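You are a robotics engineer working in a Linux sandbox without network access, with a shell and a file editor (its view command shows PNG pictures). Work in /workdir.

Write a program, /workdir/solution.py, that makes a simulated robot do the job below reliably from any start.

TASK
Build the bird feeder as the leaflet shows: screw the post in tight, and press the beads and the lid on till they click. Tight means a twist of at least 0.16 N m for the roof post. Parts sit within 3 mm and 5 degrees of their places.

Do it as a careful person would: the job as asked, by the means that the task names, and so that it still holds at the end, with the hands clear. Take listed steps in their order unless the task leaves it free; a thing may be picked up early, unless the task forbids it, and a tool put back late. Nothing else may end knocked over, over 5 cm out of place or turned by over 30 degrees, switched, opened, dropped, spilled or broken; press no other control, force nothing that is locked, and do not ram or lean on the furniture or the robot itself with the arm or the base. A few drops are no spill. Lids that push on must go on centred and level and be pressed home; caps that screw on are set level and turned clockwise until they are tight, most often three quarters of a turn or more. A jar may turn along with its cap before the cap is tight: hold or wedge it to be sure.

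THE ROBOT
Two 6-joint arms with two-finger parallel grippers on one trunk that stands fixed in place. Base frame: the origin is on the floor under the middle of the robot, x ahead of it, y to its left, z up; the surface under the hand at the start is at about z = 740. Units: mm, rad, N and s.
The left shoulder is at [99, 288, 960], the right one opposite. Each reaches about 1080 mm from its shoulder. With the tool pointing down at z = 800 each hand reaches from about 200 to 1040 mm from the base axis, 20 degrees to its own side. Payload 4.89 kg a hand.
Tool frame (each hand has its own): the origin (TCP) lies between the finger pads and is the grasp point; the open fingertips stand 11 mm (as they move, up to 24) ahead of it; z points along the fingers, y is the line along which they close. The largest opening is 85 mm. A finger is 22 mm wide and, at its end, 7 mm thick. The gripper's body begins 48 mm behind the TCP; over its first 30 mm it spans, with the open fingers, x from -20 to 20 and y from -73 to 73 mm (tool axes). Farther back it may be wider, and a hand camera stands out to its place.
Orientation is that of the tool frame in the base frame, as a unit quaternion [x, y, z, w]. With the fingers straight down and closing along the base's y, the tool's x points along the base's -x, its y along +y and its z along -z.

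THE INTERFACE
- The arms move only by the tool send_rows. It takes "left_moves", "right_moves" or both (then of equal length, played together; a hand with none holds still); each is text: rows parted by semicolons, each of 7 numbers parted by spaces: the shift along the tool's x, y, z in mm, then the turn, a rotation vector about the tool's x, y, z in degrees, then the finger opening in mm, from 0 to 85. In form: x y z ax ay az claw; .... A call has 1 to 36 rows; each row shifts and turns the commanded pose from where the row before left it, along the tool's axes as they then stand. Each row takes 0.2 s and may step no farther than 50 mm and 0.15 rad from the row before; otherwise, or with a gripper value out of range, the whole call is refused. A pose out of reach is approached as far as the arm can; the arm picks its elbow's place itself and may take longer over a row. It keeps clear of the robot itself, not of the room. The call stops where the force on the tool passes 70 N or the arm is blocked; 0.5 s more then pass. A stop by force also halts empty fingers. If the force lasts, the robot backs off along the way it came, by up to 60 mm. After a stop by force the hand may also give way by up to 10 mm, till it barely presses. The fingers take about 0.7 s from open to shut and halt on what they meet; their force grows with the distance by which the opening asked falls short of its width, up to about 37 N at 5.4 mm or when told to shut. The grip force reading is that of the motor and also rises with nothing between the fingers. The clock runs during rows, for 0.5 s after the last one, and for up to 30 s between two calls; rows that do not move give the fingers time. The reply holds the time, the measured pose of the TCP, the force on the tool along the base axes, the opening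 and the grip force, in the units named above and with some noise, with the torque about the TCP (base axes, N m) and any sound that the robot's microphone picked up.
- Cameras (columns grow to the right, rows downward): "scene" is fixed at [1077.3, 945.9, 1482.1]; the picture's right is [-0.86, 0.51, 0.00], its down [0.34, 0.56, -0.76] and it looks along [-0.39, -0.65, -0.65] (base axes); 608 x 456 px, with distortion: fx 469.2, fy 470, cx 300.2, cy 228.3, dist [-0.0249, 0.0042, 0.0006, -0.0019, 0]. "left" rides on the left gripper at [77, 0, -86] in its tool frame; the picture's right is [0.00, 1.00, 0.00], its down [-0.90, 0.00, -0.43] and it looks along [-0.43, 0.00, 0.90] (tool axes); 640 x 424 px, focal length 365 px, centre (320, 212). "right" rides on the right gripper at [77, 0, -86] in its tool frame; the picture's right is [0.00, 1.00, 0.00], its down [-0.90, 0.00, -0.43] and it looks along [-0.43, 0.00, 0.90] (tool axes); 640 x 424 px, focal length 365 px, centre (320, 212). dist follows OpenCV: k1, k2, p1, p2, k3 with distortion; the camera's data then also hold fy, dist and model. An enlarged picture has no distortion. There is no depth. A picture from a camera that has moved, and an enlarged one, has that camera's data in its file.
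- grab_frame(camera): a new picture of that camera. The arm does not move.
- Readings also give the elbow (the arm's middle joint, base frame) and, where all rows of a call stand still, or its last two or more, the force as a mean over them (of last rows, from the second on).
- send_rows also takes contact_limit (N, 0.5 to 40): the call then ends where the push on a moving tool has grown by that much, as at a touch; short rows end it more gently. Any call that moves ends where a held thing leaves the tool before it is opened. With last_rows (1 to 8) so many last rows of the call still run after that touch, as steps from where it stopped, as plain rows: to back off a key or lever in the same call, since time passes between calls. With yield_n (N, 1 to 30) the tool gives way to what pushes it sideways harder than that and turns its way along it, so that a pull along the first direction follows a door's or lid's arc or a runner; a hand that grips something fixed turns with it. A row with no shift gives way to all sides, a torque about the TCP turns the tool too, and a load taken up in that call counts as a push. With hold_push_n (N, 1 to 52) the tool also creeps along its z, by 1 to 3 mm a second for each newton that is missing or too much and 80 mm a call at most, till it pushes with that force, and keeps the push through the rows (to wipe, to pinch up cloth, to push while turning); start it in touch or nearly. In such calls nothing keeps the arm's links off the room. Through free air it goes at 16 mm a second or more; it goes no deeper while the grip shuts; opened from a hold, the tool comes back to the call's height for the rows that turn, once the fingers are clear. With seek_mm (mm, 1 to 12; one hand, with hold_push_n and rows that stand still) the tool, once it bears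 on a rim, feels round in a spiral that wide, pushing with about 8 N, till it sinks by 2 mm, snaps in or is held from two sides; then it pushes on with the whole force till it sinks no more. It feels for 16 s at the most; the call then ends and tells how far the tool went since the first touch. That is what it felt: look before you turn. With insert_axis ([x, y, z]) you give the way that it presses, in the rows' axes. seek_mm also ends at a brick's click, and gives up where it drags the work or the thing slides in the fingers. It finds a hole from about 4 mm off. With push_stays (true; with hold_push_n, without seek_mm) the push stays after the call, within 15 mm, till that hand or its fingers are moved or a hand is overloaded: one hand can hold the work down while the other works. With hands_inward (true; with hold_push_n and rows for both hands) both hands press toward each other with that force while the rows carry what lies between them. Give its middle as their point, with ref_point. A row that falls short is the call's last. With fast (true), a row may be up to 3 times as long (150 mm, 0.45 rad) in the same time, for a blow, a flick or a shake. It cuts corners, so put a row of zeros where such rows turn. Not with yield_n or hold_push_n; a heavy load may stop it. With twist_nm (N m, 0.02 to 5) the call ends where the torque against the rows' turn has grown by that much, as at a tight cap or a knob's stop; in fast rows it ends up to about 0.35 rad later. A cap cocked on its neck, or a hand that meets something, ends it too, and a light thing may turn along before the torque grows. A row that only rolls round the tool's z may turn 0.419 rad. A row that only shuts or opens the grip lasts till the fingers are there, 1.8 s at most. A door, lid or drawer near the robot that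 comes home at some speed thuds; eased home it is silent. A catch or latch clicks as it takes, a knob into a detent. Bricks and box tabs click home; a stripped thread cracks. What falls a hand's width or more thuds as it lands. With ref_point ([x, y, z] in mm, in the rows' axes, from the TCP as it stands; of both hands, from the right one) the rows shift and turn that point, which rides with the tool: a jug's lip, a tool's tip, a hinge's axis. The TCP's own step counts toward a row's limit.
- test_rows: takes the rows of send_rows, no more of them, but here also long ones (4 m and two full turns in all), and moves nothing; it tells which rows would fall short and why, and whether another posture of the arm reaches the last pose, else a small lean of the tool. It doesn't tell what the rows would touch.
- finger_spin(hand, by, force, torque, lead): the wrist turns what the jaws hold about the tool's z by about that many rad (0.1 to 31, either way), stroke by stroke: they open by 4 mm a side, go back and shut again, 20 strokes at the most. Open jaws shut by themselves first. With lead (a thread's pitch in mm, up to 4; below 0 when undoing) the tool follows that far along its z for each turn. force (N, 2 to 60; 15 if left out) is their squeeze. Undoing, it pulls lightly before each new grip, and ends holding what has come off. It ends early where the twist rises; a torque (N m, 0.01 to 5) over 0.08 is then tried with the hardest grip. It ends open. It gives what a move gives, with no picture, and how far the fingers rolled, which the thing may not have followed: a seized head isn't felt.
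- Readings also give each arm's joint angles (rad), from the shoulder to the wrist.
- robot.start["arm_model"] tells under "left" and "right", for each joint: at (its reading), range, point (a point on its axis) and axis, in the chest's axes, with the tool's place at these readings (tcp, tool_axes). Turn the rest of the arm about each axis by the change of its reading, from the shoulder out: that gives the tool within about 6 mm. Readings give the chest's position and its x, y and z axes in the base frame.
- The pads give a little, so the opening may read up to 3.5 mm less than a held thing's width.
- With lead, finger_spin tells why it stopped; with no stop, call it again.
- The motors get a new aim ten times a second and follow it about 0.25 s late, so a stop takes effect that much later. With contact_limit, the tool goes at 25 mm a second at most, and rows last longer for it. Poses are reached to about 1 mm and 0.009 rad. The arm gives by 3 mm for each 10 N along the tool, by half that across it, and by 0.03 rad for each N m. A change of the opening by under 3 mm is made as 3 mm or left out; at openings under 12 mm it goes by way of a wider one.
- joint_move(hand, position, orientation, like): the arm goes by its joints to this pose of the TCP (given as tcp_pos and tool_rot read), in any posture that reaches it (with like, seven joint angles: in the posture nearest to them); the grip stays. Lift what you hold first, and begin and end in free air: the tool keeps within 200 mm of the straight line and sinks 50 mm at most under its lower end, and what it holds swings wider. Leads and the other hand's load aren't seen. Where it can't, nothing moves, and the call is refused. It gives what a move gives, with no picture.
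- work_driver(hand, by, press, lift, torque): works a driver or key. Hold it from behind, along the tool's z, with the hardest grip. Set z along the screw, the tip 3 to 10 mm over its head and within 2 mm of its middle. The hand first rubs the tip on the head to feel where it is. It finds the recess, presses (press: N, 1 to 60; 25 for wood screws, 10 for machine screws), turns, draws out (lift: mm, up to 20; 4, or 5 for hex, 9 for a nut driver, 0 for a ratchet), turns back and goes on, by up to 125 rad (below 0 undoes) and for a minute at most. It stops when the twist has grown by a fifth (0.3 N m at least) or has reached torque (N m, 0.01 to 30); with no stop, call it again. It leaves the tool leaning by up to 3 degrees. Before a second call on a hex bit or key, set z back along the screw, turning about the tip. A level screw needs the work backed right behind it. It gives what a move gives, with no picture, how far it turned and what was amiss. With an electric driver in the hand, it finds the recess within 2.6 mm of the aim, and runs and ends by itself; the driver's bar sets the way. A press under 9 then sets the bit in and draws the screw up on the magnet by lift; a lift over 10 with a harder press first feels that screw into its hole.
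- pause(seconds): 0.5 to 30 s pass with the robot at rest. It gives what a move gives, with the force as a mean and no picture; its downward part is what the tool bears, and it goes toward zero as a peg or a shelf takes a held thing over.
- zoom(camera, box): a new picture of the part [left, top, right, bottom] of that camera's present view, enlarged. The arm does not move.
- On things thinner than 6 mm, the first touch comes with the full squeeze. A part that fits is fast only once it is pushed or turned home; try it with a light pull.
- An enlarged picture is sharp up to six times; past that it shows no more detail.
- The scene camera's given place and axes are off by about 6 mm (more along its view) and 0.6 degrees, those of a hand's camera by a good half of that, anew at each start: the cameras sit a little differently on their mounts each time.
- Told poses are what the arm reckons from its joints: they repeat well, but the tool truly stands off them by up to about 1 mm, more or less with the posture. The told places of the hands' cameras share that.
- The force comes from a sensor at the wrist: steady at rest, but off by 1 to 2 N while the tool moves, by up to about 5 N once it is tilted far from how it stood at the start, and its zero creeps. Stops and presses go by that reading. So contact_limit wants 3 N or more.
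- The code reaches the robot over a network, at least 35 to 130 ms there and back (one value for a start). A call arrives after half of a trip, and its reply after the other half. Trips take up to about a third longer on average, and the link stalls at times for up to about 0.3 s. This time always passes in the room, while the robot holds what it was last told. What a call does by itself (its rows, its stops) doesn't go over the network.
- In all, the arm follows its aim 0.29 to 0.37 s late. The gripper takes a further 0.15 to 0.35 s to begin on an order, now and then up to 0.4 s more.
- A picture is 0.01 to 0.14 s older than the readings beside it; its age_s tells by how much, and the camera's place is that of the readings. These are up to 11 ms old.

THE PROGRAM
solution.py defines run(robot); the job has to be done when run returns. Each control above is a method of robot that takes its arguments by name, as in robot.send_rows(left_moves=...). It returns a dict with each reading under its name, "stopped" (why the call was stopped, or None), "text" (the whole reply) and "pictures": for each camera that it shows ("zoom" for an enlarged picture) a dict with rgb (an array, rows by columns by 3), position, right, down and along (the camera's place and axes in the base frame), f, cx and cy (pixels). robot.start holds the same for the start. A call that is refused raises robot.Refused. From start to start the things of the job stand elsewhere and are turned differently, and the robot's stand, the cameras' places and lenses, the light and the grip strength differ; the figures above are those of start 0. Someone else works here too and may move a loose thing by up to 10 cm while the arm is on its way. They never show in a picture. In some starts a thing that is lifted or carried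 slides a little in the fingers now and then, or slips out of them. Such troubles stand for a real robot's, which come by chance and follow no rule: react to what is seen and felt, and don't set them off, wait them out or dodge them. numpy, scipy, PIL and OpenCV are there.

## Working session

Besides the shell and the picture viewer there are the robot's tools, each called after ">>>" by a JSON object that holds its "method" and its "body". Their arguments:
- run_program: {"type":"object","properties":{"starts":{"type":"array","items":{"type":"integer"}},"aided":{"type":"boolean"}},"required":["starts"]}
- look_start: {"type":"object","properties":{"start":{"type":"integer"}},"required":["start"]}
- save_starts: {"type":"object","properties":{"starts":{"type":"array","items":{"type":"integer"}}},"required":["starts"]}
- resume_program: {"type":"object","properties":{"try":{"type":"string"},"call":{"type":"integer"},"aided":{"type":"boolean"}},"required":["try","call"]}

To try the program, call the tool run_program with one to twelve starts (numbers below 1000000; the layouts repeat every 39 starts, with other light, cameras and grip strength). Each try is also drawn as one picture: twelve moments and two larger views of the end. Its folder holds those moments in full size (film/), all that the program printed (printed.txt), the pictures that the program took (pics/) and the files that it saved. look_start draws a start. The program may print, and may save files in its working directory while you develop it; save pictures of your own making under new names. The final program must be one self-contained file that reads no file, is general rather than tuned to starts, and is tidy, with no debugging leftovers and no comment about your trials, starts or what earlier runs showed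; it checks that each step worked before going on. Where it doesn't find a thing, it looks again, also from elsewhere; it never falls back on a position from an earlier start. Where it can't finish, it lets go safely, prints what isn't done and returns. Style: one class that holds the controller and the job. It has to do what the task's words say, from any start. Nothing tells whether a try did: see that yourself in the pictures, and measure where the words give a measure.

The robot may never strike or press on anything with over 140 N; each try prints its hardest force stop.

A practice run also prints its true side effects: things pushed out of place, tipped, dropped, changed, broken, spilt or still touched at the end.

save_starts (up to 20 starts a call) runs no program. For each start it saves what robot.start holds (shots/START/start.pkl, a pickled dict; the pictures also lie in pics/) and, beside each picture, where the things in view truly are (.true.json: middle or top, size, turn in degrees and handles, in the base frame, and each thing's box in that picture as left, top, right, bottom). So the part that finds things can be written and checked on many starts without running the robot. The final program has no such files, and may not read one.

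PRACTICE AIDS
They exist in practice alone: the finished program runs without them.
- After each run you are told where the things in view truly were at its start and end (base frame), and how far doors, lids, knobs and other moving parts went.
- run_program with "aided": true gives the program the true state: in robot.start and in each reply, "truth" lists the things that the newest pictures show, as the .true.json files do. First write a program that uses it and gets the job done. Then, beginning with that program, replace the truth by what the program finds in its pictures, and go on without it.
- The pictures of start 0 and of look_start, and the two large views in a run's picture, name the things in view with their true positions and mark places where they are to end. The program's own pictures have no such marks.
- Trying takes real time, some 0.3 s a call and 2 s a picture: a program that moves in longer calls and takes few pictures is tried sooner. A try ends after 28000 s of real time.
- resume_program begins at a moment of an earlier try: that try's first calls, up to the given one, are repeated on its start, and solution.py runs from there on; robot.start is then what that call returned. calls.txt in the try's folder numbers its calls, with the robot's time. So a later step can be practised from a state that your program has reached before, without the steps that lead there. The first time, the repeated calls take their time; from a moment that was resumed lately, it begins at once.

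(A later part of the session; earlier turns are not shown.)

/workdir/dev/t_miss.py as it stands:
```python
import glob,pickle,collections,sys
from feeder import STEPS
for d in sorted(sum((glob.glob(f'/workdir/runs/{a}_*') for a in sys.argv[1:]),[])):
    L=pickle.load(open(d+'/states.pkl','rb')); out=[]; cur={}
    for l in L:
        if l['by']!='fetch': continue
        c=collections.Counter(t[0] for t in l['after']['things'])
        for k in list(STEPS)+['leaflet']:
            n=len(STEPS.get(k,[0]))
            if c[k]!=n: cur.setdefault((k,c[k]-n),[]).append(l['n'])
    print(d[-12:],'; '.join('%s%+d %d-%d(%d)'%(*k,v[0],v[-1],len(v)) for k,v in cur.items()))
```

>>> {"method": "run_program", "body": {"starts": [78,79,80,82,83,84,85,86,87,88,89,91]}}

```text
start 78: the program ran to its end; ended at 1055 s after 393 calls; force stops 0; side effects: none; picture: runs/043_start78/film.png
truly, at the start (base frame, mm): feeder board middle [702.0, 126.0, 780.0], turned -167.0 degrees; seed cup middle [771.0, 386.0, 763.0], turned -22.0 degrees; seed cup middle [822.0, 440.0, 763.0], turned -36.0 degrees; thread spool middle [641.0, 292.0, 754.0], turned -42.0 degrees; thread spool middle [517.0, 215.0, 754.0], turned 68.0 degrees; thread spool middle [441.0, 200.0, 754.0], turned 45.0 degrees; thread spool middle [337.0, -19.0, 754.0], turned 114.0 degrees; long rail middle [575.0, -10.0, 746.0], turned -42.0 degrees; long rail middle [468.0, 33.0, 746.0], turned 138.0 degrees; short rail middle [520.0, -86.0, 746.0], turned -44.0 degrees; short rail middle [533.0, -203.0, 746.0], turned 131.0 degrees; roof post middle [895.0, 546.0, 754.0], turned 170.0 degrees; wooden bead middle [666.0, 340.0, 751.0], turned -152.0 degrees; wooden bead middle [598.0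, 337.0, 751.0], turned 77.0 degrees; wooden bead middle [728.0, 332.0, 751.0], turned 153.0 degrees; wooden bead middle [472.0, 105.0, 751.0], turned 69.0 degrees
truly, at the end (base frame, mm): feeder board middle [703.0, 124.0, 780.0], turned -167.0 degrees; seed cup middle [658.0, 113.0, 774.0], turned -54.0 degrees; seed cup middle [748.0, 135.0, 774.0], turned 169.0 degrees; thread spool middle [608.0, 158.0, 772.0], turned -89.0 degrees; thread spool middle [633.0, 51.0, 772.0], turned 131.0 degrees; thread spool middle [773.0, 197.0, 772.0], turned -38.0 degrees; thread spool middle [799.0, 89.0, 772.0], turned 96.0 degrees; long rail middle [716.0, 70.0, 792.0], turned 13.0 degrees; long rail middle [690.0, 178.0, 792.0], turned -166.0 degrees; short rail middle [619.0, 104.0, 804.0], turned -77.0 degrees; short rail middle [786.0, 144.0, 804.0], turned 103.0 degrees; roof post middle [703.0, 124.0, 826.0], turned 148.0 degrees; wooden bead middle [607.0, 158.0, 821.0], turned 131.0 degrees; wooden bead middle [798.0, 90.0, 821.0], turned -1.0 degrees; wooden bead middle [773.0, 197.0, 821.0], turned 77.0 degrees; wooden bead middle [633.0, 51.0, 821.0], turned 7.0 degrees
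The bird feeder is built.

start 79: the program ran to its end; ended at 1119 s after 424 calls; force stops 0; side effects: none; picture: runs/043_start79/film.png
truly, at the start (base frame, mm): feeder board middle [684.0, 145.0, 780.0], turned -135.0 degrees; seed cup middle [692.0, 357.0, 763.0], turned -167.0 degrees; seed cup middle [848.0, 458.0, 763.0], turned -149.0 degrees; thread spool middle [807.0, 90.0, 754.0], turned 112.0 degrees; thread spool middle [597.0, 237.0, 754.0], turned -118.0 degrees; thread spool middle [410.0, -67.0, 754.0], turned -177.0 degrees; thread spool middle [508.0, 226.0, 754.0], turned 124.0 degrees; long rail middle [567.0, 14.0, 746.0], turned -38.0 degrees; long rail middle [541.0, -39.0, 746.0], turned -46.0 degrees; short rail middle [433.0, 3.0, 746.0], turned 136.0 degrees; short rail middle [565.0, -190.0, 746.0], turned -59.0 degrees; roof post middle [528.0, 274.0, 807.0], turned 48.0 degrees; wooden bead middle [873.0, 177.0, 751.0], turned 39.0 degrees; wooden bead middle [445.0, 112.0, 751.0], turned 105.0 degrees; wooden bead middle [848.0, 229.0, 751.0], turned -153.0 degrees; wooden bead middle [322.0, 58.0, 751.0], turned -155.0 degrees
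truly, at the end (base frame, mm): feeder board middle [677.0, 144.0, 780.0], turned -136.0 degrees; seed cup middle [644.0, 112.0, 774.0], turned 107.0 degrees; thread spool middle [578.0, 124.0, 772.0], turned -114.0 degrees; thread spool middle [654.0, 45.0, 772.0], turned 167.0 degrees; thread spool middle [699.0, 242.0, 772.0], turned 46.0 degrees; long rail middle [716.0, 104.0, 792.0], turned 44.0 degrees; long rail middle [639.0, 183.0, 792.0], turned 44.0 degrees; short rail middle [616.0, 85.0, 804.0], turned 134.0 degrees; short rail middle [738.0, 203.0, 804.0], turned -46.0 degrees; roof post middle [677.0, 144.0, 826.0], turned 40.0 degrees; wooden bead middle [699.0, 242.0, 821.0], turned 25.0 degrees; wooden bead middle [577.0, 124.0, 821.0], turned 90.0 degrees; wooden bead middle [654.0, 45.0, 821.0], turned -170.0 degrees; pot lid middle [677.0, 144.0, 908.0], turned 41.0 degrees
The bird feeder is built.

start 80: the program ran to its end; ended at 1045 s after 393 calls; force stops 0; side effects: none; picture: runs/043_start80/film.png
truly, at the start (base frame, mm): feeder board middle [657.0, 93.0, 780.0], turned -52.0 degrees; seed cup middle [723.0, 384.0, 763.0], turned 130.0 degrees; seed cup middle [889.0, 561.0, 763.0], turned 123.0 degrees; thread spool middle [718.0, 215.0, 754.0], turned 52.0 degrees; thread spool middle [563.0, 308.0, 754.0], turned -107.0 degrees; thread spool middle [453.0, 147.0, 754.0], turned 29.0 degrees; thread spool middle [565.0, -118.0, 754.0], turned -138.0 degrees; long rail middle [582.0, -4.0, 746.0], turned -46.0 degrees; long rail middle [500.0, 21.0, 746.0], turned 138.0 degrees; short rail middle [465.0, -60.0, 746.0], turned -6.0 degrees; short rail middle [581.0, -200.0, 746.0], turned -46.0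 degrees; roof post middle [667.0, 258.0, 807.0], turned -111.0 degrees; wooden bead middle [802.0, 218.0, 751.0], turned 168.0 degrees; wooden bead middle [764.0, 298.0, 751.0], turned 54.0 degrees; wooden bead middle [373.0, 91.0, 751.0], turned -139.0 degrees; wooden bead middle [310.0, 2.0, 751.0], turned 110.0 degrees
truly, at the end (base frame, mm): feeder board middle [658.0, 95.0, 780.0], turned -52.0 degrees; seed cup middle [629.0, 132.0, 774.0], turned 94.0 degrees; seed cup middle [687.0, 58.0, 774.0], turned -157.0 degrees; thread spool middle [754.0, 62.0, 772.0], turned -151.0 degrees; thread spool middle [649.0, 196.0, 772.0], turned -59.0 degrees; thread spool middle [562.0, 128.0, 772.0], turned 53.0 degrees; thread spool middle [667.0, -6.0, 772.0], turned -89.0 degrees; long rail middle [614.0, 60.0, 792.0], turned -52.0 degrees; long rail middle [702.0, 129.0, 792.0], turned 128.0 degrees; short rail middle [605.0, 162.0, 804.0], turned 38.0 degrees; short rail middle [711.0, 28.0, 804.0], turned 39.0 degrees; roof post middle [658.0, 95.0, 826.0], turned -125.0 degrees; wooden bead middle [648.0, 195.0, 821.0], turned -160.0 degrees; wooden bead middle [754.0, 62.0, 821.0], turned 96.0 degrees; wooden bead middle [562.0, 127.0, 821.0], turned -70.0 degrees; wooden bead middle [667.0, -6.0, 821.0], turned -165.0 degrees
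The bird feeder is built.

start 82: the program ran to its end; ended at 990 s after 372 calls; force stops 0; side effects: none; picture: runs/043_start82/film.png
truly, at the start (base frame, mm): feeder board middle [723.0, 134.0, 780.0], turned 122.0 degrees; seed cup middle [728.0, 332.0, 763.0], turned 128.0 degrees; seed cup middle [788.0, 298.0, 763.0], turned 44.0 degrees; thread spool middle [479.0, 134.0, 754.0], turned -21.0 degrees; thread spool middle [378.0, 119.0, 754.0], turned -66.0 degrees; thread spool middle [492.0, 3.0, 754.0], turned -36.0 degrees; thread spool middle [416.0, 74.0, 754.0], turned 169.0 degrees; long rail middle [621.0, 29.0, 746.0], turned -36.0 degrees; long rail middle [579.0, -17.0, 746.0], turned -44.0 degrees; short rail middle [386.0, 0.0, 746.0], turned 108.0 degrees; short rail middle [491.0, -146.0, 746.0], turned -12.0 degrees; roof post middle [866.0, 531.0, 754.0], turned -11.0 degrees; wooden bead middle [613.0, 255.0, 751.0], turned -9.0 degrees; wooden bead middle [834.0, 267.0, 751.0], turned -24.0 degrees; wooden bead middle [786.0, 446.0, 751.0], turned -17.0 degrees; wooden bead middle [855.0, 179.0, 751.0], turned -137.0 degrees
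truly, at the end (base frame, mm): feeder board middle [725.0, 133.0, 780.0], turned 122.0 degrees; seed cup middle [749.0, 93.0, 774.0], turned -141.0 degrees; seed cup middle [701.0, 173.0, 774.0], turned 45.0 degrees; thread spool middle [633.0, 177.0, 772.0], turned -4.0 degrees; thread spool middle [816.0, 90.0, 772.0], turned -8.0 degrees; thread spool middle [723.0, 32.0, 772.0], turned 72.0 degrees; thread spool middle [726.0, 234.0, 772.0], turned -112.0 degrees; long rail middle [677.0, 104.0, 792.0], turned -59.0 degrees; long rail middle [772.0, 162.0, 792.0], turned -58.0 degrees; short rail middle [680.0, 206.0, 804.0], turned -148.0 degrees; short rail middle [769.0, 61.0, 804.0], turned 31.0 degrees; roof post middle [725.0, 133.0, 826.0], turned 151.0 degrees; wooden bead middle [633.0, 177.0, 821.0], turned 51.0 degrees; wooden bead middle [727.0, 235.0, 821.0], turned 9.0 degrees; wooden bead middle [722.0, 32.0, 821.0], turned 0.0 degrees; wooden bead middle [816.0, 90.0, 821.0], turned -88.0 degrees
The bird feeder is built.

start 83: the program ran to its end; ended at 1006 s after 382 calls; force stops 0; side effects: none; picture: runs/043_start83/film.png
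truly, at the start (base frame, mm): feeder board middle [695.0, 212.0, 780.0], turned -133.0 degrees; seed cup middle [836.0, 552.0, 763.0], turned -127.0 degrees; seed cup middle [775.0, 505.0, 763.0], turned 121.0 degrees; thread spool middle [563.0, 245.0, 754.0], turned -36.0 degrees; thread spool middle [731.0, 88.0, 754.0], turned 68.0 degrees; thread spool middle [547.0, -84.0, 754.0], turned 142.0 degrees; thread spool middle [301.0, 80.0, 754.0], turned -125.0 degrees; long rail middle [524.0, 129.0, 746.0], turned 128.0 degrees; long rail middle [548.0, 39.0, 746.0], turned -45.0 degrees; short rail middle [639.0, -152.0, 746.0], turned 173.0 degrees; short rail middle [408.0, 61.0, 746.0], turned -37.0 degrees; roof post middle [642.0, 462.0, 754.0], turned -179.0 degrees; wooden bead middle [585.0, 374.0, 751.0], turned -96.0 degrees; wooden bead middle [506.0, 276.0, 751.0], turned 89.0 degrees; wooden bead middle [591.0, 312.0, 751.0], turned -70.0 degrees; wooden bead middle [389.0, 227.0, 751.0], turned 151.0 degrees
truly, at the end (base frame, mm): feeder board middle [695.0, 211.0, 780.0], turned -134.0 degrees; seed cup middle [727.0, 244.0, 774.0], turned 111.0 degrees; seed cup middle [663.0, 177.0, 774.0], turned 122.0 degrees; thread spool middle [596.0, 187.0, 772.0], turned -35.0 degrees; thread spool middle [677.0, 112.0, 772.0], turned 40.0 degrees; thread spool middle [713.0, 311.0, 772.0], turned -168.0 degrees; long rail middle [655.0, 249.0, 792.0], turned -133.0 degrees; long rail middle [735.0, 174.0, 792.0], turned 47.0 degrees; short rail middle [754.0, 272.0, 804.0], turned 136.0 degrees; short rail middle [637.0, 149.0, 804.0], turned -44.0 degrees; roof post middle [695.0, 211.0, 826.0], turned 150.0 degrees; wooden bead middle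 [714.0, 310.0, 821.0], turned -154.0 degrees; wooden bead middle [676.0, 111.0, 821.0], turned 45.0 degrees; wooden bead middle [597.0, 187.0, 821.0], turned -115.0 degrees; wooden bead middle [794.0, 234.0, 821.0], turned 120.0 degrees; pot lid middle [695.0, 211.0, 907.0], turned 126.0 degrees
The bird feeder is built.

start 84: the program ran to its end; ended at 1062 s after 400 calls; force stops 0; side effects: none; picture: runs/043_start84/film.png
truly, at the start (base frame, mm): feeder board middle [718.0, 180.0, 780.0], turned -135.0 degrees; seed cup middle [721.0, 479.0, 763.0], turned -138.0 degrees; seed cup middle [847.0, 555.0, 763.0], turned 175.0 degrees; thread spool middle [666.0, 302.0, 754.0], turned -51.0 degrees; thread spool middle [554.0, -2.0, 754.0], turned -136.0 degrees; thread spool middle [412.0, -47.0, 754.0], turned 129.0 degrees; thread spool middle [464.0, -5.0, 754.0], turned -108.0 degrees; long rail middle [759.0, 52.0, 746.0], turned 51.0 degrees; long rail middle [366.0, 108.0, 746.0], turned -126.0 degrees; short rail middle [557.0, -95.0, 746.0], turned 125.0 degrees; short rail middle [518.0, 123.0, 746.0], turned 85.0 degrees; roof post middle [829.0, 305.0, 754.0], turned -156.0 degrees; wooden bead middle [923.0, 168.0, 751.0], turned 80.0 degrees; wooden bead middle [542.0, 255.0, 751.0], turned 80.0 degrees; wooden bead middle [590.0, 302.0, 751.0], turned 53.0 degrees; wooden bead middle [630.0, 5.0, 751.0], turned -5.0 degrees
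truly, at the end (base frame, mm): feeder board middle [717.0, 178.0, 780.0], turned -135.0 degrees; seed cup middle [685.0, 145.0, 774.0], turned -138.0 degrees; thread spool middle [739.0, 277.0, 772.0], turned -143.0 degrees; thread spool middle [618.0, 157.0, 772.0], turned -150.0 degrees; thread spool middle [695.0, 79.0, 772.0], turned -138.0 degrees; long rail middle [756.0, 139.0, 792.0], turned 45.0 degrees; long rail middle [679.0, 218.0, 792.0], turned -135.0 degrees; short rail middle [777.0, 239.0, 804.0], turned 135.0 degrees; short rail middle [656.0, 118.0, 804.0], turned 135.0 degrees; roof post middle [717.0, 178.0, 826.0], turned 131.0 degrees; wooden bead middle [816.0, 199.0, 821.0], turned 80.0 degrees; wooden bead middle [738.0, 277.0, 821.0], turned 35.0 degrees; wooden bead middle [618.0, 157.0, 821.0], turned 9.0 degrees; wooden bead middle [695.0, 79.0, 821.0], turned -21.0 degrees; pot lid middle [717.0, 178.0, 907.0], turned 144.0 degrees
The bird feeder is built.

start 85: the program ran to its end; ended at 1012 s after 372 calls; force stops 0; side effects: none; picture: runs/043_start85/film.png
truly, at the start (base frame, mm): feeder board middle [666.0, 149.0, 780.0], turned -26.0 degrees; seed cup middle [689.0, 385.0, 763.0], turned -154.0 degrees; seed cup middle [895.0, 519.0, 763.0], turned 88.0 degrees; thread spool middle [515.0, 85.0, 754.0], turned -118.0 degrees; thread spool middle [313.0, -1.0, 754.0], turned -106.0 degrees; thread spool middle [452.0, 12.0, 754.0], turned -38.0 degrees; thread spool middle [428.0, 79.0, 754.0], turned 72.0 degrees; long rail middle [651.0, -38.0, 746.0], turned -52.0 degrees; long rail middle [614.0, -85.0, 746.0], turned -47.0 degrees; short rail middle [522.0, -118.0, 746.0], turned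 135.0 degrees; short rail middle [400.0, -77.0, 746.0], turned -63.0 degrees; roof post middle [580.0, 311.0, 807.0], turned -164.0 degrees; wooden bead middle [758.0, 345.0, 751.0], turned 109.0 degrees; wooden bead middle [470.0, 198.0, 751.0], turned 84.0 degrees; wooden bead middle [402.0, 129.0, 751.0], turned 53.0 degrees; wooden bead middle [475.0, 125.0, 751.0], turned 48.0 degrees
truly, at the end (base frame, mm): feeder board middle [667.0, 148.0, 780.0], turned -27.0 degrees; seed cup middle [626.0, 169.0, 774.0], turned -166.0 degrees; seed cup middle [709.0, 127.0, 774.0], turned -164.0 degrees; thread spool middle [567.0, 137.0, 772.0], turned -79.0 degrees; thread spool middle [768.0, 158.0, 772.0], turned -20.0 degrees; thread spool middle [719.0, 60.0, 772.0], turned 72.0 degrees; thread spool middle [616.0, 235.0, 772.0], turned 26.0 degrees; long rail middle [643.0, 98.0, 792.0], turned -27.0 degrees; long rail middle [692.0, 198.0, 792.0], turned -27.0 degrees; short rail middle [592.0, 185.0, 804.0], turned -117.0 degrees; short rail middle [743.0, 109.0, 804.0], turned 64.0 degrees; roof post middle [667.0, 148.0, 826.0], turned -170.0 degrees; wooden bead middle [768.0, 159.0, 821.0], turned 173.0 degrees; wooden bead middle [616.0, 235.0, 821.0], turned 171.0 degrees; wooden bead middle [718.0, 61.0, 821.0], turned 135.0 degrees; wooden bead middle [566.0, 137.0, 821.0], turned 129.0 degrees
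The bird feeder is built.

start 86: the program ran to its end; ended at 966 s after 358 calls; force stops 0; side effects: none; picture: runs/043_start86/film.png
truly, at the start (base frame, mm): feeder board middle [695.0, 132.0, 780.0], turned -132.0 degrees; seed cup middle [767.0, 391.0, 763.0], turned -82.0 degrees; seed cup middle [841.0, 510.0, 763.0], turned -33.0 degrees; thread spool middle [695.0, 367.0, 754.0], turned 21.0 degrees; thread spool middle [357.0, 56.0, 754.0], turned 173.0 degrees; thread spool middle [459.0, 197.0, 754.0], turned 20.0 degrees; thread spool middle [395.0, 106.0, 754.0], turned -91.0 degrees; long rail middle [407.0, 22.0, 746.0], turned -131.0 degrees; long rail middle [575.0, -45.0, 746.0], turned -49.0 degrees; short rail middle [537.0, -72.0, 746.0], turned -41.0 degrees; short rail middle [508.0, -112.0, 746.0], turned -43.0 degrees; roof post middle [541.0, 165.0, 807.0], turned 135.0 degrees; wooden bead middle [840.0, 98.0, 751.0], turned 42.0 degrees; wooden bead middle [594.0, 191.0, 751.0], turned 151.0 degrees; wooden bead middle [591.0, 280.0, 751.0], turned 101.0 degrees; wooden bead middle [653.0, -18.0, 751.0], turned 48.0 degrees
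truly, at the end (base frame, mm): feeder board middle [696.0, 132.0, 780.0], turned -131.0 degrees; seed cup middle [727.0, 165.0, 774.0], turned 160.0 degrees; seed cup middle [666.0, 96.0, 774.0], turned -29.0 degrees; thread spool middle [710.0, 232.0, 772.0], turned -50.0 degrees; thread spool middle [793.0, 159.0, 772.0], turned 176.0 degrees; thread spool middle [599.0, 104.0, 772.0], turned 2.0 degrees; thread spool middle [680.0, 32.0, 772.0], turned -123.0 degrees; long rail middle [655.0, 169.0, 792.0], turned -131.0 degrees; long rail middle [737.0, 95.0, 792.0], turned 49.0 degrees; short rail middle [639.0, 68.0, 804.0], turned -41.0 degrees; short rail middle [751.0, 196.0, 804.0], turned -41.0 degrees; roof post middle [696.0, 132.0, 826.0], turned 142.0 degrees; wooden bead middle [598.0, 104.0, 821.0], turned 155.0 degrees; wooden bead middle [711.0, 232.0, 821.0], turned 61.0 degrees; wooden bead middle [681.0, 31.0, 821.0], turned -38.0 degrees; pot lid middle [695.0, 132.0, 908.0], turned -18.0 degrees
The bird feeder is built.

start 87: the program ran to its end; ended at 1032 s after 393 calls; force stops 0; side effects: none; picture: runs/043_start87/film.png
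truly, at the start (base frame, mm): feeder board middle [719.0, 154.0, 780.0], turned 52.0 degrees; seed cup middle [968.0, 452.0, 763.0], turned -80.0 degrees; seed cup middle [809.0, 535.0, 763.0], turned -20.0 degrees; thread spool middle [343.0, -19.0, 754.0], turned 37.0 degrees; thread spool middle [460.0, 182.0, 754.0], turned -56.0 degrees; thread spool middle [648.0, 249.0, 754.0], turned 46.0 degrees; thread spool middle [400.0, 91.0, 754.0], turned 176.0 degrees; long rail middle [539.0, 53.0, 746.0], turned 137.0 degrees; long rail middle [574.0, -58.0, 746.0], turned -47.0 degrees; short rail middle [523.0, -74.0, 746.0], turned -53.0 degrees; short rail middle [590.0, -233.0, 746.0], turned -14.0 degrees; roof post middle [582.0, 256.0, 807.0], turned -50.0 degrees; wooden bead middle [546.0, 105.0, 751.0], turned -44.0 degrees; wooden bead middle [791.0, 456.0, 751.0], turned -83.0 degrees; wooden bead middle [758.0, 404.0, 751.0], turned -150.0 degrees; wooden bead middle [380.0, 11.0, 751.0], turned 38.0 degrees
truly, at the end (base frame, mm): feeder board middle [721.0, 154.0, 780.0], turned 51.0 degrees; seed cup middle [692.0, 118.0, 774.0], turned -75.0 degrees; seed cup middle [751.0, 190.0, 774.0], turned -134.0 degrees; thread spool middle [817.0, 186.0, 772.0], turned 60.0 degrees; thread spool middle [731.0, 255.0, 772.0], turned -109.0 degrees; thread spool middle [624.0, 123.0, 772.0], turned 59.0 degrees; thread spool middle [710.0, 54.0, 772.0], turned 150.0 degrees; long rail middle [679.0, 189.0, 792.0], turned -129.0 degrees; long rail middle [764.0, 119.0, 792.0], turned 51.0 degrees; short rail middle [667.0, 89.0, 804.0], turned -39.0 degrees; short rail middle [775.0, 220.0, 804.0], turned -39.0 degrees; roof post middle [721.0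, 154.0, 826.0], turned -49.0 degrees; wooden bead middle [624.0, 123.0, 821.0], turned -67.0 degrees; wooden bead middle [817.0, 185.0, 821.0], turned -138.0 degrees; wooden bead middle [732.0, 255.0, 821.0], turned 156.0 degrees; wooden bead middle [710.0, 53.0, 821.0], turned 29.0 degrees
The bird feeder is built.

start 88: the program ran to its end; ended at 1254 s after 438 calls; force stops 0; side effects: none; picture: runs/043_start88/film.png
truly, at the start (base frame, mm): feeder board middle [653.0, 178.0, 780.0], turned 49.0 degrees; seed cup middle [713.0, 389.0, 763.0], turned 51.0 degrees; seed cup middle [903.0, 476.0, 763.0], turned 163.0 degrees; thread spool middle [409.0, -46.0, 754.0], turned -2.0 degrees; thread spool middle [464.0, 34.0, 754.0], turned 81.0 degrees; thread spool middle [502.0, 195.0, 754.0], turned -102.0 degrees; thread spool middle [317.0, 36.0, 754.0], turned -174.0 degrees; long rail middle [794.0, 112.0, 746.0], turned -154.0 degrees; long rail middle [649.0, -58.0, 746.0], turned -29.0 degrees; short rail middle [559.0, -146.0, 746.0], turned 138.0 degrees; short rail middle [513.0, 3.0, 746.0], turned 41.0 degrees; roof post middle [806.0, 487.0, 754.0], turned -48.0 degrees; wooden bead middle [499.0, 95.0, 751.0], turned -49.0 degrees; wooden bead middle [609.0, 358.0, 751.0], turned 126.0 degrees; wooden bead middle [833.0, 254.0, 751.0], turned 173.0 degrees; wooden bead middle [566.0, 268.0, 751.0], turned 16.0 degrees
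truly, at the end (base frame, mm): feeder board middle [678.0, 174.0, 780.0], turned 39.0 degrees; seed cup middle [714.0, 204.0, 774.0], turned -74.0 degrees; seed cup middle [642.0, 144.0, 774.0], turned 158.0 degrees; thread spool middle [778.0, 186.0, 772.0], turned 1.0 degrees; thread spool middle [648.0, 77.0, 772.0], turned 47.0 degrees; thread spool middle [577.0, 162.0, 772.0], turned -107.0 degrees; thread spool middle [708.0, 271.0, 772.0], turned 151.0 degrees; long rail middle [713.0, 132.0, 792.0], turned -140.0 degrees; long rail middle [642.0, 216.0, 792.0], turned 40.0 degrees; short rail middle [744.0, 227.0, 804.0], turned 130.0 degrees; short rail middle [612.0, 120.0, 804.0], turned -50.0 degrees; roof post middle [678.0, 174.0, 826.0], turned 146.0 degrees; wooden bead middle [647.0, 77.0, 821.0], turned -84.0 degrees; wooden bead middle [709.0, 270.0, 821.0], turned 75.0 degrees; wooden bead middle [779.0, 186.0, 821.0], turned 123.0 degrees; wooden bead middle [577.0, 162.0, 821.0], turned -34.0 degrees
The bird feeder is built.

start 89: the program ran to its end; ended at 1157 s after 426 calls; force stops 0; side effects: none; picture: runs/043_start89/film.png
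truly, at the start (base frame, mm): feeder board middle [675.0, 161.0, 780.0], turned 17.0 degrees; seed cup middle [717.0, 431.0, 763.0], turned -119.0 degrees; seed cup middle [914.0, 189.0, 763.0], turned 125.0 degrees; thread spool middle [442.0, 71.0, 754.0], turned 73.0 degrees; thread spool middle [387.0, 46.0, 754.0], turned 168.0 degrees; thread spool middle [320.0, 54.0, 754.0], turned -42.0 degrees; thread spool middle [501.0, -207.0, 754.0], turned -110.0 degrees; long rail middle [571.0, 37.0, 746.0], turned -42.0 degrees; long rail middle [552.0, -37.0, 746.0], turned -39.0 degrees; short rail middle [530.0, -92.0, 746.0], turned -45.0 degrees; short rail middle [501.0, -131.0, 746.0], turned -41.0 degrees; roof post middle [792.0, 324.0, 754.0], turned 19.0 degrees; wooden bead middle [573.0, 299.0, 751.0], turned -132.0 degrees; wooden bead middle [813.0, 460.0, 751.0], turned 22.0 degrees; wooden bead middle [378.0, 142.0, 751.0], turned 49.0 degrees; wooden bead middle [339.0, -11.0, 751.0], turned -59.0 degrees
truly, at the end (base frame, mm): feeder board middle [675.0, 162.0, 780.0], turned 18.0 degrees; seed cup middle [719.0, 177.0, 774.0], turned 94.0 degrees; seed cup middle [630.0, 148.0, 774.0], turned 112.0 degrees; thread spool middle [576.0, 189.0, 772.0], turned 45.0 degrees; thread spool middle [611.0, 83.0, 772.0], turned 114.0 degrees; thread spool middle [772.0, 136.0, 772.0], turned -71.0 degrees; thread spool middle [739.0, 241.0, 772.0], turned -171.0 degrees; long rail middle [692.0, 110.0, 792.0], turned 18.0 degrees; long rail middle [659.0, 215.0, 792.0], turned 18.0 degrees; short rail middle [593.0, 136.0, 804.0], turned -72.0 degrees; short rail middle [755.0, 188.0, 804.0], turned -72.0 degrees; roof post middle [675.0,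 162.0, 826.0], turned 153.0 degrees; wooden bead middle [577.0, 189.0, 821.0], turned 156.0 degrees; wooden bead middle [739.0, 241.0, 821.0], turned -26.0 degrees; wooden bead middle [611.0, 84.0, 821.0], turned 6.0 degrees; wooden bead middle [773.0, 136.0, 821.0], turned -87.0 degrees
The bird feeder is built.

start 91: the program ran to its end; ended at 1072 s after 408 calls; force stops 0; side effects: none; picture: runs/043_start91/film.png
truly, at the start (base frame, mm): feeder board middle [662.0, 190.0, 780.0], turned -133.0 degrees; seed cup middle [767.0, 390.0, 763.0], turned -36.0 degrees; seed cup middle [844.0, 549.0, 763.0], turned 2.0 degrees; thread spool middle [550.0, 299.0, 754.0], turned -33.0 degrees; thread spool middle [305.0, 74.0, 754.0], turned -78.0 degrees; thread spool middle [459.0, 158.0, 754.0], turned -41.0 degrees; thread spool middle [451.0, -18.0, 754.0], turned -6.0 degrees; long rail middle [587.0, 78.0, 746.0], turned -45.0 degrees; long rail middle [792.0, 134.0, 746.0], turned 44.0 degrees; short rail middle [424.0, 120.0, 746.0], turned -53.0 degrees; short rail middle [542.0, -14.0, 746.0], turned -45.0 degrees; roof post middle [685.0, 504.0, 752.0], turned 63.0 degrees; wooden bead middle [765.0, 571.0, 751.0], turned -100.0 degrees; wooden bead middle [630.0, 325.0, 751.0], turned 174.0 degrees; wooden bead middle [572.0, 36.0, 751.0], turned 9.0 degrees; wooden bead middle [595.0, 418.0, 751.0], turned -74.0 degrees
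truly, at the end (base frame, mm): feeder board middle [662.0, 188.0, 780.0], turned -133.0 degrees; seed cup middle [694.0, 222.0, 774.0], turned -156.0 degrees; seed cup middle [631.0, 154.0, 774.0], turned 5.0 degrees; thread spool middle [678.0, 288.0, 772.0], turned -105.0 degrees; thread spool middle [759.0, 214.0, 772.0], turned -76.0 degrees; thread spool middle [563.0, 163.0, 772.0], turned -36.0 degrees; thread spool middle [645.0, 89.0, 772.0], turned -20.0 degrees; long rail middle [703.0, 151.0, 792.0], turned 47.0 degrees; long rail middle [621.0, 227.0, 792.0], turned 47.0 degrees; short rail middle [719.0, 251.0, 804.0], turned -43.0 degrees; short rail middle [604.0, 125.0, 804.0], turned -43.0 degrees; roof post middle [662.0, 188.0, 826.0], turned 111.0 degrees; wooden bead middle [760.0, 214.0, 821.0], turned -173.0 degrees; wooden bead middle [679.0, 288.0, 821.0], turned 161.0 degrees; wooden bead middle [563.0, 163.0, 821.0], turned -131.0 degrees; pot lid middle [662.0, 188.0, 908.0], turned -98.0 degrees
The bird feeder is built.
```

```bash
cd /workdir && ls && cat build.py && python3 dev/t_miss.py 043 2>&1 | tail -40
```

```text
build.py
dev
dump.py
mont.py
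pics
runs
shots
solution.py
src
start0
tmp
import sys
s=''.join(open(f'/workdir/src/{n}.py').read() for n in ('p1_geometry','p2_vision','p3_job','p4_work'))
open('/workdir/dev/feeder.py','w').write(s)
if 'final' not in sys.argv:
    s+='''

def run(robot):
    import sys; sys.path.insert(0,'/workdir/dev')
    import harness
    harness.instrument(globals(),robot)[1]()
'''
open('/workdir/solution.py','w').write(s)
/043_start78 
/043_start79 cup-1 94-94(1); spool-1 160-160(1)
/043_start80 spool-1 133-133(1)
/043_start82 spool-1 164-164(1)
/043_start83 
/043_start84 long rail-1 201-232(2)
/043_start85 long rail-1 205-205(1)
/043_start86 
/043_start87 spool-1 185-185(1)
/043_start88 spool-1 170-170(1)
/043_start89 bead-1 310-310(1)
/043_start91 
```

```bash
cd /workdir && python3 dev/summ.py 043 2>&1 | tail -80
```

```text
043_start78 END cpu 121 | rearr post#27; fetch=None post#27; fetch=None post#27; rearr post#42; screw#122 T0.29 True | The bird feeder is built.
043_start79 END cpu 153 | screw#89 T0.27 True; DROP cup#97; fetch=False cup#99; rearr cup#107; DROP spool#163; fetch=False spool#165; seek lid#406[-7.7,-4.4,0.0] #406 l t1076 n2 {'hold_push_n': 10, 'see | The bird feeder is built.
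043_start80 END cpu 132 | screw#99 T0.26 True; fetch=False spool#137 | The bird feeder is built.
043_start82 END cpu 120 | rearr post#27; screw#103 T0.25 True; fetch=False spool#164 | The bird feeder is built.
043_start83 END cpu 117 | rearr post#33; screw#108 T0.3 True; seek cup#141[-0.9,9.4,-3.9] #141 l t430 n2 {'hold_push_n': 10, 'seek | The bird feeder is built.
043_start84 END cpu 146 | rearr post#29; screw#107 T0.3 True; DROP long rail#204; fetch=False long rail#206; DROP long rail#235; fetch=False long rail#237 | The bird feeder is built.
043_start85 END cpu 124 | screw#97 T0.32 True; DROP long rail#209; take_aim=False long rail#209; set_on=None long rail#209 | The bird feeder is built.
043_start86 END cpu 106 | screw#90 T0.3 True; seek lid#345[-2.8,-0.5,-8.8] | The bird feeder is built.
043_start87 END cpu 120 | screw#104 T0.28 True; fetch=False spool#189 | The bird feeder is built.
043_start88 END cpu 265 | rearr post#25; screw#104 T0.27 True; DROP spool#173; fetch=False spool#175; in_place=False short rail#281 | The bird feeder is built.
043_start89 END cpu 155 | rearr post#31; screw#113 T0.27 True; DROP bead#314; take_aim=False bead#314; set_on=None bead#314; rearr bead#323; fetch=None bead#323; fetch=None bead#323; rearr bead#342 | The bird feeder is built.
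043_start91 END cpu 129 | rearr post#63; screw#141 T0.31 True; fetch=False cup#146 | The bird feeder is built.
```

```bash
cd /workdir && cat src/p1_geometry.py
```

```text
"""Builds the bird feeder: post, cups, spools, long rails, short rails, beads, lid.

Lengths are in mm. A pose is a 4 x 4 matrix in the base frame. A part's own frame has its
origin in the middle of its underside, z up, and x along its length.
"""
from functools import lru_cache, partial
from itertools import combinations, permutations, product
from types import SimpleNamespace

import cv2
import numpy as np
from scipy.spatial import ConvexHull
from scipy.spatial.transform import Rotation

DEG = np.pi / 180
TABLE = 740.0
MIRROR = {"left": np.array([1.0, 1.0, 1.0]), "right": np.array([1.0, -1.0, 1.0])}

# The left arm; the right one is its mirror image.
ARM_BASE = np.array([60.0, 420.0, 960.0])
UPPER_ARM, FOREARM, WRIST_SIDE, WRIST_LINK, TOOL_LENGTH = 425.0, 392.0, 134.0, 100.0, 242.0
JOINT_LOW = np.array([-2.8, -1.5, 0.3, -1.0, 0.4, -2.95])
JOINT_HIGH = np.array([2.8, 1.85, 2.75, 4.6, 2.75, 2.95])
PARKING = np.array([340.0, 420.0, 1120.0])
CAMERA = np.array([[0, -0.903, -0.429, 77], [1, 0, 0, 0], [0, -0.429, 0.903, -86], [0, 0, 0, 1]])
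PICTURE, FOCAL = np.array([640, 424]), 365.0

# Turned parts: (radius, height) from the foot up, and the corners that show as rings.
PROFILES = {
    "post": ([(0, 0), (16, 0), (16, 8), (10, 16), (9, 30), (12.5, 60), (14, 85), (14, 108),
              (10, 118), (10, 125), (4.7, 125), (4.7, 133), (3, 135), (0, 135)], (10,)),
    "cup": ([(0, 0), (15.5, 0), (17, 1.5), (17, 9), (14, 12), (21, 21), (23.7, 36), (23.7, 41),
             (24, 46), (21.8, 46), (0, 46)], (6, 7, 8, 9)),
    "spool": ([(0, 0), (3.6, 0), (13, 0), (13, 3), (12.2, 5), (12.2, 23), (13, 25), (13, 28),
               (3.6, 28), (0, 28)], (1, 4, 7, 8)),
    "bead": ([(0, 0), (7.3, 0), (9, 2), (11, 8), (11, 14), (9, 19), (5, 22), (0, 22)], (1,)),
    "lid": ([(0, 0), (85, 0), (85, 2.3), (83, 4), (60, 13.5), (35, 20), (12, 23), (12, 28),
             (15, 36), (15, 45), (11, 48), (0, 48)], (6,)),
}
# The tilts in degrees at which a part may lie when it has toppled or leans on something.
RESTS = {"post": (91.3, 84, 99), "cup": (78, 180), "spool": (90,), "bead": (93, 132, 180),
         "long rail": (5, 10, 17, 90, 97), "short rail": (7, 14, 22, 90, 100),
         "lid": (8, 16, 25, 35, 44)}
BOXES = {"board": (210, 150, 18), "long rail": (202, 18, 12), "short rail": (142, 18, 12)}
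TALL = ("post", "lid", "leaflet")
RAIL_HOLES = {"long rail": 85.0, "short rail": 55.0}
DOWELS = [(85.0, 55.0), (-85.0, 55.0), (-85.0, -55.0), (85.0, -55.0)]
POCKETS = [(46.5, 0.0), (-46.5, 0.0)]
BOARD_TOP, DOWEL_TOP, STUD_TOP = 18.0, 80.0, 30.0
DOWEL_AXES = np.array([(*dowel, z) for dowel in DOWELS for z in range(28, 78, 7)])
LEAFLET_WIDTH, LEAFLET_HEIGHT, LEAFLET_SLOPE = 434.0, 266.0, np.tan(30 * DEG)

# The leaflet's steps, each with its parts' places on the board as (x, y, z, heading).
STEPS = {
    "post": [(0, 0, 18, 0)],
    "cup": [(*pocket, 11, 0) for pocket in POCKETS],
    "spool": [(*dowel, 18, 0) for dowel in DOWELS],
    "long rail": [(0, 55, 46, 0), (0, -55, 46, 0)],
    "short rail": [(85, 0, 58, np.pi / 2), (-85, 0, 58, np.pi / 2)],
    "bead": [(*dowel, 70, 0) for dowel in DOWELS],
    "lid": [(0, 0, 143, 0)],
}
# The height over the table at which a part meets its peg or pocket, and how far above its
# final place it stops before it is screwed or pressed home.
ENTRY = {"post": (STUD_TOP, 5), "cup": (BOARD_TOP, 0), "spool": (DOWEL_TOP, 0),
         "long rail": (DOWEL_TOP, 0), "short rail": (DOWEL_TOP, 0), "bead": (DOWEL_TOP, 1.6),
         "lid": (153, 2)}
# Where the pads take a part: its width there, that height, and the lowest the fingers may go.
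HOLDS = {"post": (28, 97, 84), "cup": (48, 41, 28), "spool": (26, 17, 3.5), "bead": (22, 11, 3),
         "long rail": (18, 7, 2.5), "short rail": (18, 7, 2.5), "lid": (30, 40, 25)}
# In degrees: the tool's leans on a standing part, and its slants on one that is to be stood up.
LEANS = (0, 10, -10, 20, -20, 28, 35)
SLANTS = (45, 40, 50, 35, 55, 25)
PLAY = 10       # the fingers open so much wider than a part
HOVER = 55      # the height from which a part is looked at before it is taken
CARRY = 40      # the height at which it is carried where nothing is in the way
TIGHT = 0.26    # N m; the task asks for at least 0.16
LEAD = 0.2      # how far the post sinks for each radian


# ---------------------------------------------------------------- poses and the arm

def frame(x=0.0, y=0.0, z=0.0, rx=0.0, ry=0.0, rz=0.0):
    """The pose with this shift and this rotation vector."""
    pose = np.eye(4)
    pose[:3, :3] = cv2.Rodrigues(np.array([rx, ry, rz], float))[0]
    pose[:3, 3] = x, y, z
    return pose


def apply(pose, points):
    return points @ pose[:3, :3].T + pose[:3, 3]


def inverse(pose):
    return np.linalg.inv(pose)


def raised(pose, by):
    return frame(z=by) @ pose


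def turn_of(pose):
    return Rotation.from_matrix(pose[:3, :3]).as_rotvec()


def distance(a, b):
    """How far apart two poses are on the plan."""
    return np.hypot(*(a[:2, 3] - b[:2, 3]))


def upright(pose):
    return pose[2, 2] > 0.7


def on_side(pose):
    return abs(pose[2, 2]) < 0.7


def unit(vectors):
    return vectors / (np.linalg.norm(vectors, axis=-1, keepdims=True) + 1e-12)


def pointing(place, yaw=0.0, lean=0.0):
    """A tool that points down and faces along yaw, its fingers leaning forward by lean."""
    return frame(*place, rz=yaw) @ frame(ry=np.pi - lean)


def between(start, end, count):
    """Poses along the straight line after start and up to end."""
    shift, turn = end[:3, 3] - start[:3, 3], turn_of(inverse(start) @ end)
    return [frame(*shift * k) @ start @ frame(0, 0, 0, *turn * k)
            for k in np.arange(1, count + 1) / count]


def strides(start, end, step):
    """How many rows it takes from start to end, at so many mm a row."""
    change = inverse(start) @ end
    return max(np.linalg.norm(change[:3, 3]) / step, np.linalg.norm(turn_of(change)) / 0.13)


def straight(start, end, step):
    return between(start, end, int(strides(start, end, step)) + 1)


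def halved(poses):
    """The poses with those half way between them."""
    return poses[:1] + [pose for pair in zip(poses, poses[1:]) for pose in between(*pair, 2)]


def joints_for(hand, tool):
    """The joint angles for a tool pose, or None where it is out of easy reach."""
    x, z, place = (tool[:3, i] * MIRROR[hand] for i in (0, 2, 3))
    wrist = place - TOOL_LENGTH * z - ARM_BASE
    radius = np.hypot(wrist[0], wrist[1])
    if radius < 1.3 * WRIST_SIDE:
        return None
    heading = np.arctan2(wrist[1], wrist[0]) + np.arcsin(WRIST_SIDE / radius)
    ahead = np.array([np.cos(heading), np.sin(heading), 0.0])
    pitch = np.arctan2(z @ ahead, -z[2])
    link = ahead * np.cos(pitch) + [0, 0, np.sin(pitch)]
    end = wrist - WRIST_LINK * link
    out, up = end @ ahead, end[2]
    bend = (out**2 + up**2 - UPPER_ARM**2 - FOREARM**2) / (2 * UPPER_ARM * FOREARM)
    if abs(bend) > 1:
        return None
    elbow = np.arccos(bend)
    shoulder = np.arctan2(out, up) - np.arctan2(FOREARM * np.sin(elbow), UPPER_ARM + FOREARM * bend)
    swing = np.arccos(np.clip(z[0] * ahead[1] - z[1] * ahead[0], -1, 1))
    roll = np.arctan2(np.linalg.det([z, link, x]), -link @ x)
    joints = np.array([-heading, shoulder, elbow, shoulder + elbow + pitch, swing, roll])
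    in_range = np.all((joints > JOINT_LOW) & (joints < JOINT_HIGH))
    return joints if in_range and not folded(hand, joints) else None


def arm_at(hand, joints):
    """The tool pose at these joint angles, and points along the forearm and the wrist."""
    heading, shoulder, elbow, wrist, swing, roll = joints * [-1, 1, 1, 1, 1, 1]
    ahead = np.array([np.cos(heading), np.sin(heading), 0.0])
    side, up = np.array([-ahead[1], ahead[0], 0.0]), np.array([0.0, 0.0, 1.0])
    slope, pitch = shoulder + elbow, wrist - shoulder - elbow
    middle = ARM_BASE + UPPER_ARM * (np.sin(shoulder) * ahead + np.cos(shoulder) * up)
    end = middle + FOREARM * (np.sin(slope) * ahead + np.cos(slope) * up)
    link = np.cos(pitch) * ahead + np.sin(pitch) * up
    centre = end - WRIST_SIDE * side + WRIST_LINK * link
    z = np.sin(swing) * (np.sin(pitch) * ahead - np.cos(pitch) * up) - np.cos(swing) * side
    x = np.sin(roll) * np.cross(z, link) - np.cos(roll) * link
    x, z, place = np.array([x, z, centre + TOOL_LENGTH * z]) * MIRROR[hand]
    tool = np.eye(4)
    tool[:3] = np.column_stack([x, np.cross(z, x), z, place])
    spine = [(middle + end) / 2, (middle + 3 * end) / 4, end, end - WRIST_SIDE / 2 * side,
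             end - WRIST_SIDE * side, centre]
    return tool, np.array(spine) * MIRROR[hand]


def folded(hand, joints):
    """Whether the open gripper or its camera comes close to the forearm. The arm would then
    swing into another posture, whatever stands in its way."""
    (tool, spine), corners = arm_at(hand, joints), np.vstack(pieces("gripper", 85))
    offsets, back = apply(tool, corners) - spine[2], unit(spine[0] - spine[2])
    aside = np.linalg.norm(offsets - np.maximum(offsets @ back, 0)[:, None] * back, axis=1)
    return (aside < np.where(corners[:, 0] > 60, 55, 80)).any()


def by_joints(hand, start, end):
    """Poses after start and up to end on the way along which all joints turn evenly."""
    first, last = joints_for(hand, start), joints_for(hand, end)
    count = int(strides(start, end, 40)) + 1
    while True:
        poses = [arm_at(hand, joints)[0] for joints in np.linspace(first, last, count + 1)]
        worst = max(strides(*pair, 45) for pair in zip(poses, poses[1:]))
        if worst <= 1:
            return poses[1:]
        count = int(count * worst) + 1


def within_reach(hand, tool, inward):
    """The pose drawn toward the arm's base by inward mm, or by as many more as it takes."""
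    toward = unit((ARM_BASE * MIRROR[hand] - tool[:3, 3]) * [1, 1, 0])
    for by in range(inward, inward + 300, 20):
        if joints_for(hand, frame(*toward * by) @ tool) is not None:
            return frame(*toward * by) @ tool
    return None


# ---------------------------------------------------------------- shapes

def block(xs, ys, zs):
    return np.array(list(product(xs, ys, zs)), float)


def turned(profile, x=0.0, y=0.0, sides=12):
    angles = np.arange(sides) * 2 * np.pi / sides
    return np.array([(x + r * np.cos(a), y + r * np.sin(a), z) for r, z in profile for a in angles])


def fingertip(opening):
    """How far the fingertips stand ahead of the TCP."""
    return np.sqrt(57.15**2 - (opening / 2 - 5.1) ** 2) - 32.85


@lru_cache(None)
def pieces(kind, opening=0):
    """A thing, or the gripper at some opening, as the corners of convex pieces."""
    if kind == "gripper":
        half, tip = opening / 2, fingertip(opening)
        pad = [(half, tip), (half + 7, tip), (half + 14, tip - 38), (half, tip - 38)]
        links = [(half, tip - 38), (half + 14, tip - 32), (half + 32, tip - 48),
                 (62 + opening / 8, -62), (62 + opening / 8, -90), (8, -90)]
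        fingers = [np.array([(x, side * y, z) for y, z in shape for x in (-width, width)])
                   for shape, width in ((pad, 11), (links, 20)) for side in (1, -1)]
        return fingers + [block((-20, 20), (-38, 38), (-100, -48)),
                          block((-52, -30), (-14, 14), (-122, -87)),
                          block((64, 102), (-22, 22), (-118, -78)),
                          turned([(40, -200), (40, -100)])]
    if kind == "leaflet":
        back, half = LEAFLET_HEIGHT * LEAFLET_SLOPE, LEAFLET_WIDTH / 2
        return [np.array([(x, y, z) for y in (-half, half)
                          for x, z in ((0, 0), (back, LEAFLET_HEIGHT), (back + 20, 0))])]
    if kind in BOXES:
        length, width, height = BOXES[kind]
        found = [block((-length / 2, length / 2), (-width / 2, width / 2), (0, height))]
        if kind == "board":
            found += [turned([(3.2, BOARD_TOP), (3.2, DOWEL_TOP)], *dowel, 6) for dowel in DOWELS]
        return found
    profile = PROFILES[kind][0]
    cuts = {"post": (1, 4, 9, 12), "lid": (1, 6, 10)}.get(kind, (1, len(profile) - 2))
    return [turned(profile[a:b + 1], sides=24 if kind == "lid" else 12)
            for a, b in zip(cuts, cuts[1:])]


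def height_of(kind):
    return BOXES[kind][2] if kind in BOXES else PROFILES[kind][0][-1][1]


def middle_of(kind, pose):
    return apply(pose, np.array([0, 0, height_of(kind) / 2]))


def size_of(kind):
    return np.ptp(np.vstack(pieces(kind)), axis=0).max()


def lowest(kind, pose):
    """How high over the table a thing's lowest point is."""
    return apply(pose, np.vstack(pieces(kind)))[:, 2].min() - TABLE


def resting(kind, spot, tilt=0.0, heading=0.0, level=0.0):
    """A part with its middle over spot and its top tilted towards heading, lying on a level.
    From 90 degrees on, a rail stands on its long edge."""
    on_edge = 90 * (kind in BOXES and tilt >= 90)
    turn = frame(ry=(tilt - on_edge) * DEG) @ frame(rx=on_edge * DEG)
    pose = frame(*spot[:2], rz=heading) @ turn @ frame(z=-height_of(kind) / 2)
    return raised(pose, level - lowest(kind, pose))


def faces(corners):
    """The outward planes (normal, offset) round a convex piece."""
    return np.unique(ConvexHull(corners).equations.round(5), axis=0)


@lru_cache(None)
def hulls(kind, opening=0):
    return [faces(piece) for piece in pieces(kind, opening)]


@lru_cache(None)
def skin(kind, opening=0):
    """Points spread over the surface of a thing or of the gripper."""
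    found = []
    for piece in pieces(kind, opening):
        points = [piece]
        for triangle in piece[ConvexHull(piece).simplices]:
            n = int(np.ptp(triangle, axis=0).max() / 6) + 1
            points.append([np.array([i, j, n - i - j]) @ triangle / n
                           for i in range(n + 1) for j in range(n + 1 - i)])
        points = np.vstack(points)
        cell = np.clip(np.ptp(piece, axis=0).max() / 7, 5, 12)
        found.append(points[np.unique(np.floor(points / cell), axis=0, return_index=True)[1]])
    return np.vstack(found)


def obstacle(corners):
    return corners.min(0), corners.max(0), faces(corners)


@lru_cache(None)
def rest_of_robot(hand):
    """What a hand has to keep clear of: the arms' plate, its mast, and the other arm, parked."""
    return [obstacle(block(*extent) * MIRROR[hand])
            for extent in (((-80, 195), (-560, 560), (0, 815)), ((-100, 10), (-50, 50), (0, 1500)),
                           ((-220, 410), (-560, -310), (1090, 1450)))]


@lru_cache(None)
def gripper_as_obstacles(opening):
    return [obstacle(piece) for piece in pieces("gripper", opening)]


def columns(kind, pose):
    """A thing's pieces drawn down to the table: what is clear of them may rise straight up."""
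    placed = [apply(pose, piece) for piece in pieces(kind)]
    return [obstacle(np.vstack([top, top * [1, 1, 0] + [0, 0, TABLE - 50]])) for top in placed]


def gaps(points, obstacles, within):
    """The distances from the points to those obstacles that come within so many mm of them."""
    low, high = points.min(0) - within, points.max(0) + within
    found = [within]
    for first, last, planes in obstacles:
        if (first < high).all() and (last > low).all():
            near = points[((points > first - within) & (points < last + within)).all(1)]
            if len(near):
                found.append(min((near @ planes[:, :3].T + planes[:, 3]).max(1).min(), within))
    return np.array(found)


def shaded(points, eye, solids, margin):
    """Which of the points lie behind one of the convex solids, grown by margin."""
    hidden = np.zeros(len(points), bool)
    for planes in solids:
        at_eye = planes[:, :3] @ eye + planes[:, 3] - margin
        change = (points - eye) @ planes[:, :3].T + 1e-9
        crossing = -at_eye / change
        enters = np.where(change < 0, crossing, 0).max(1)
        leaves = np.where(change > 0, crossing, 1).min(1)
        hidden |= np.maximum(enters, 0) < np.minimum(leaves, 1)
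    return hidden
```

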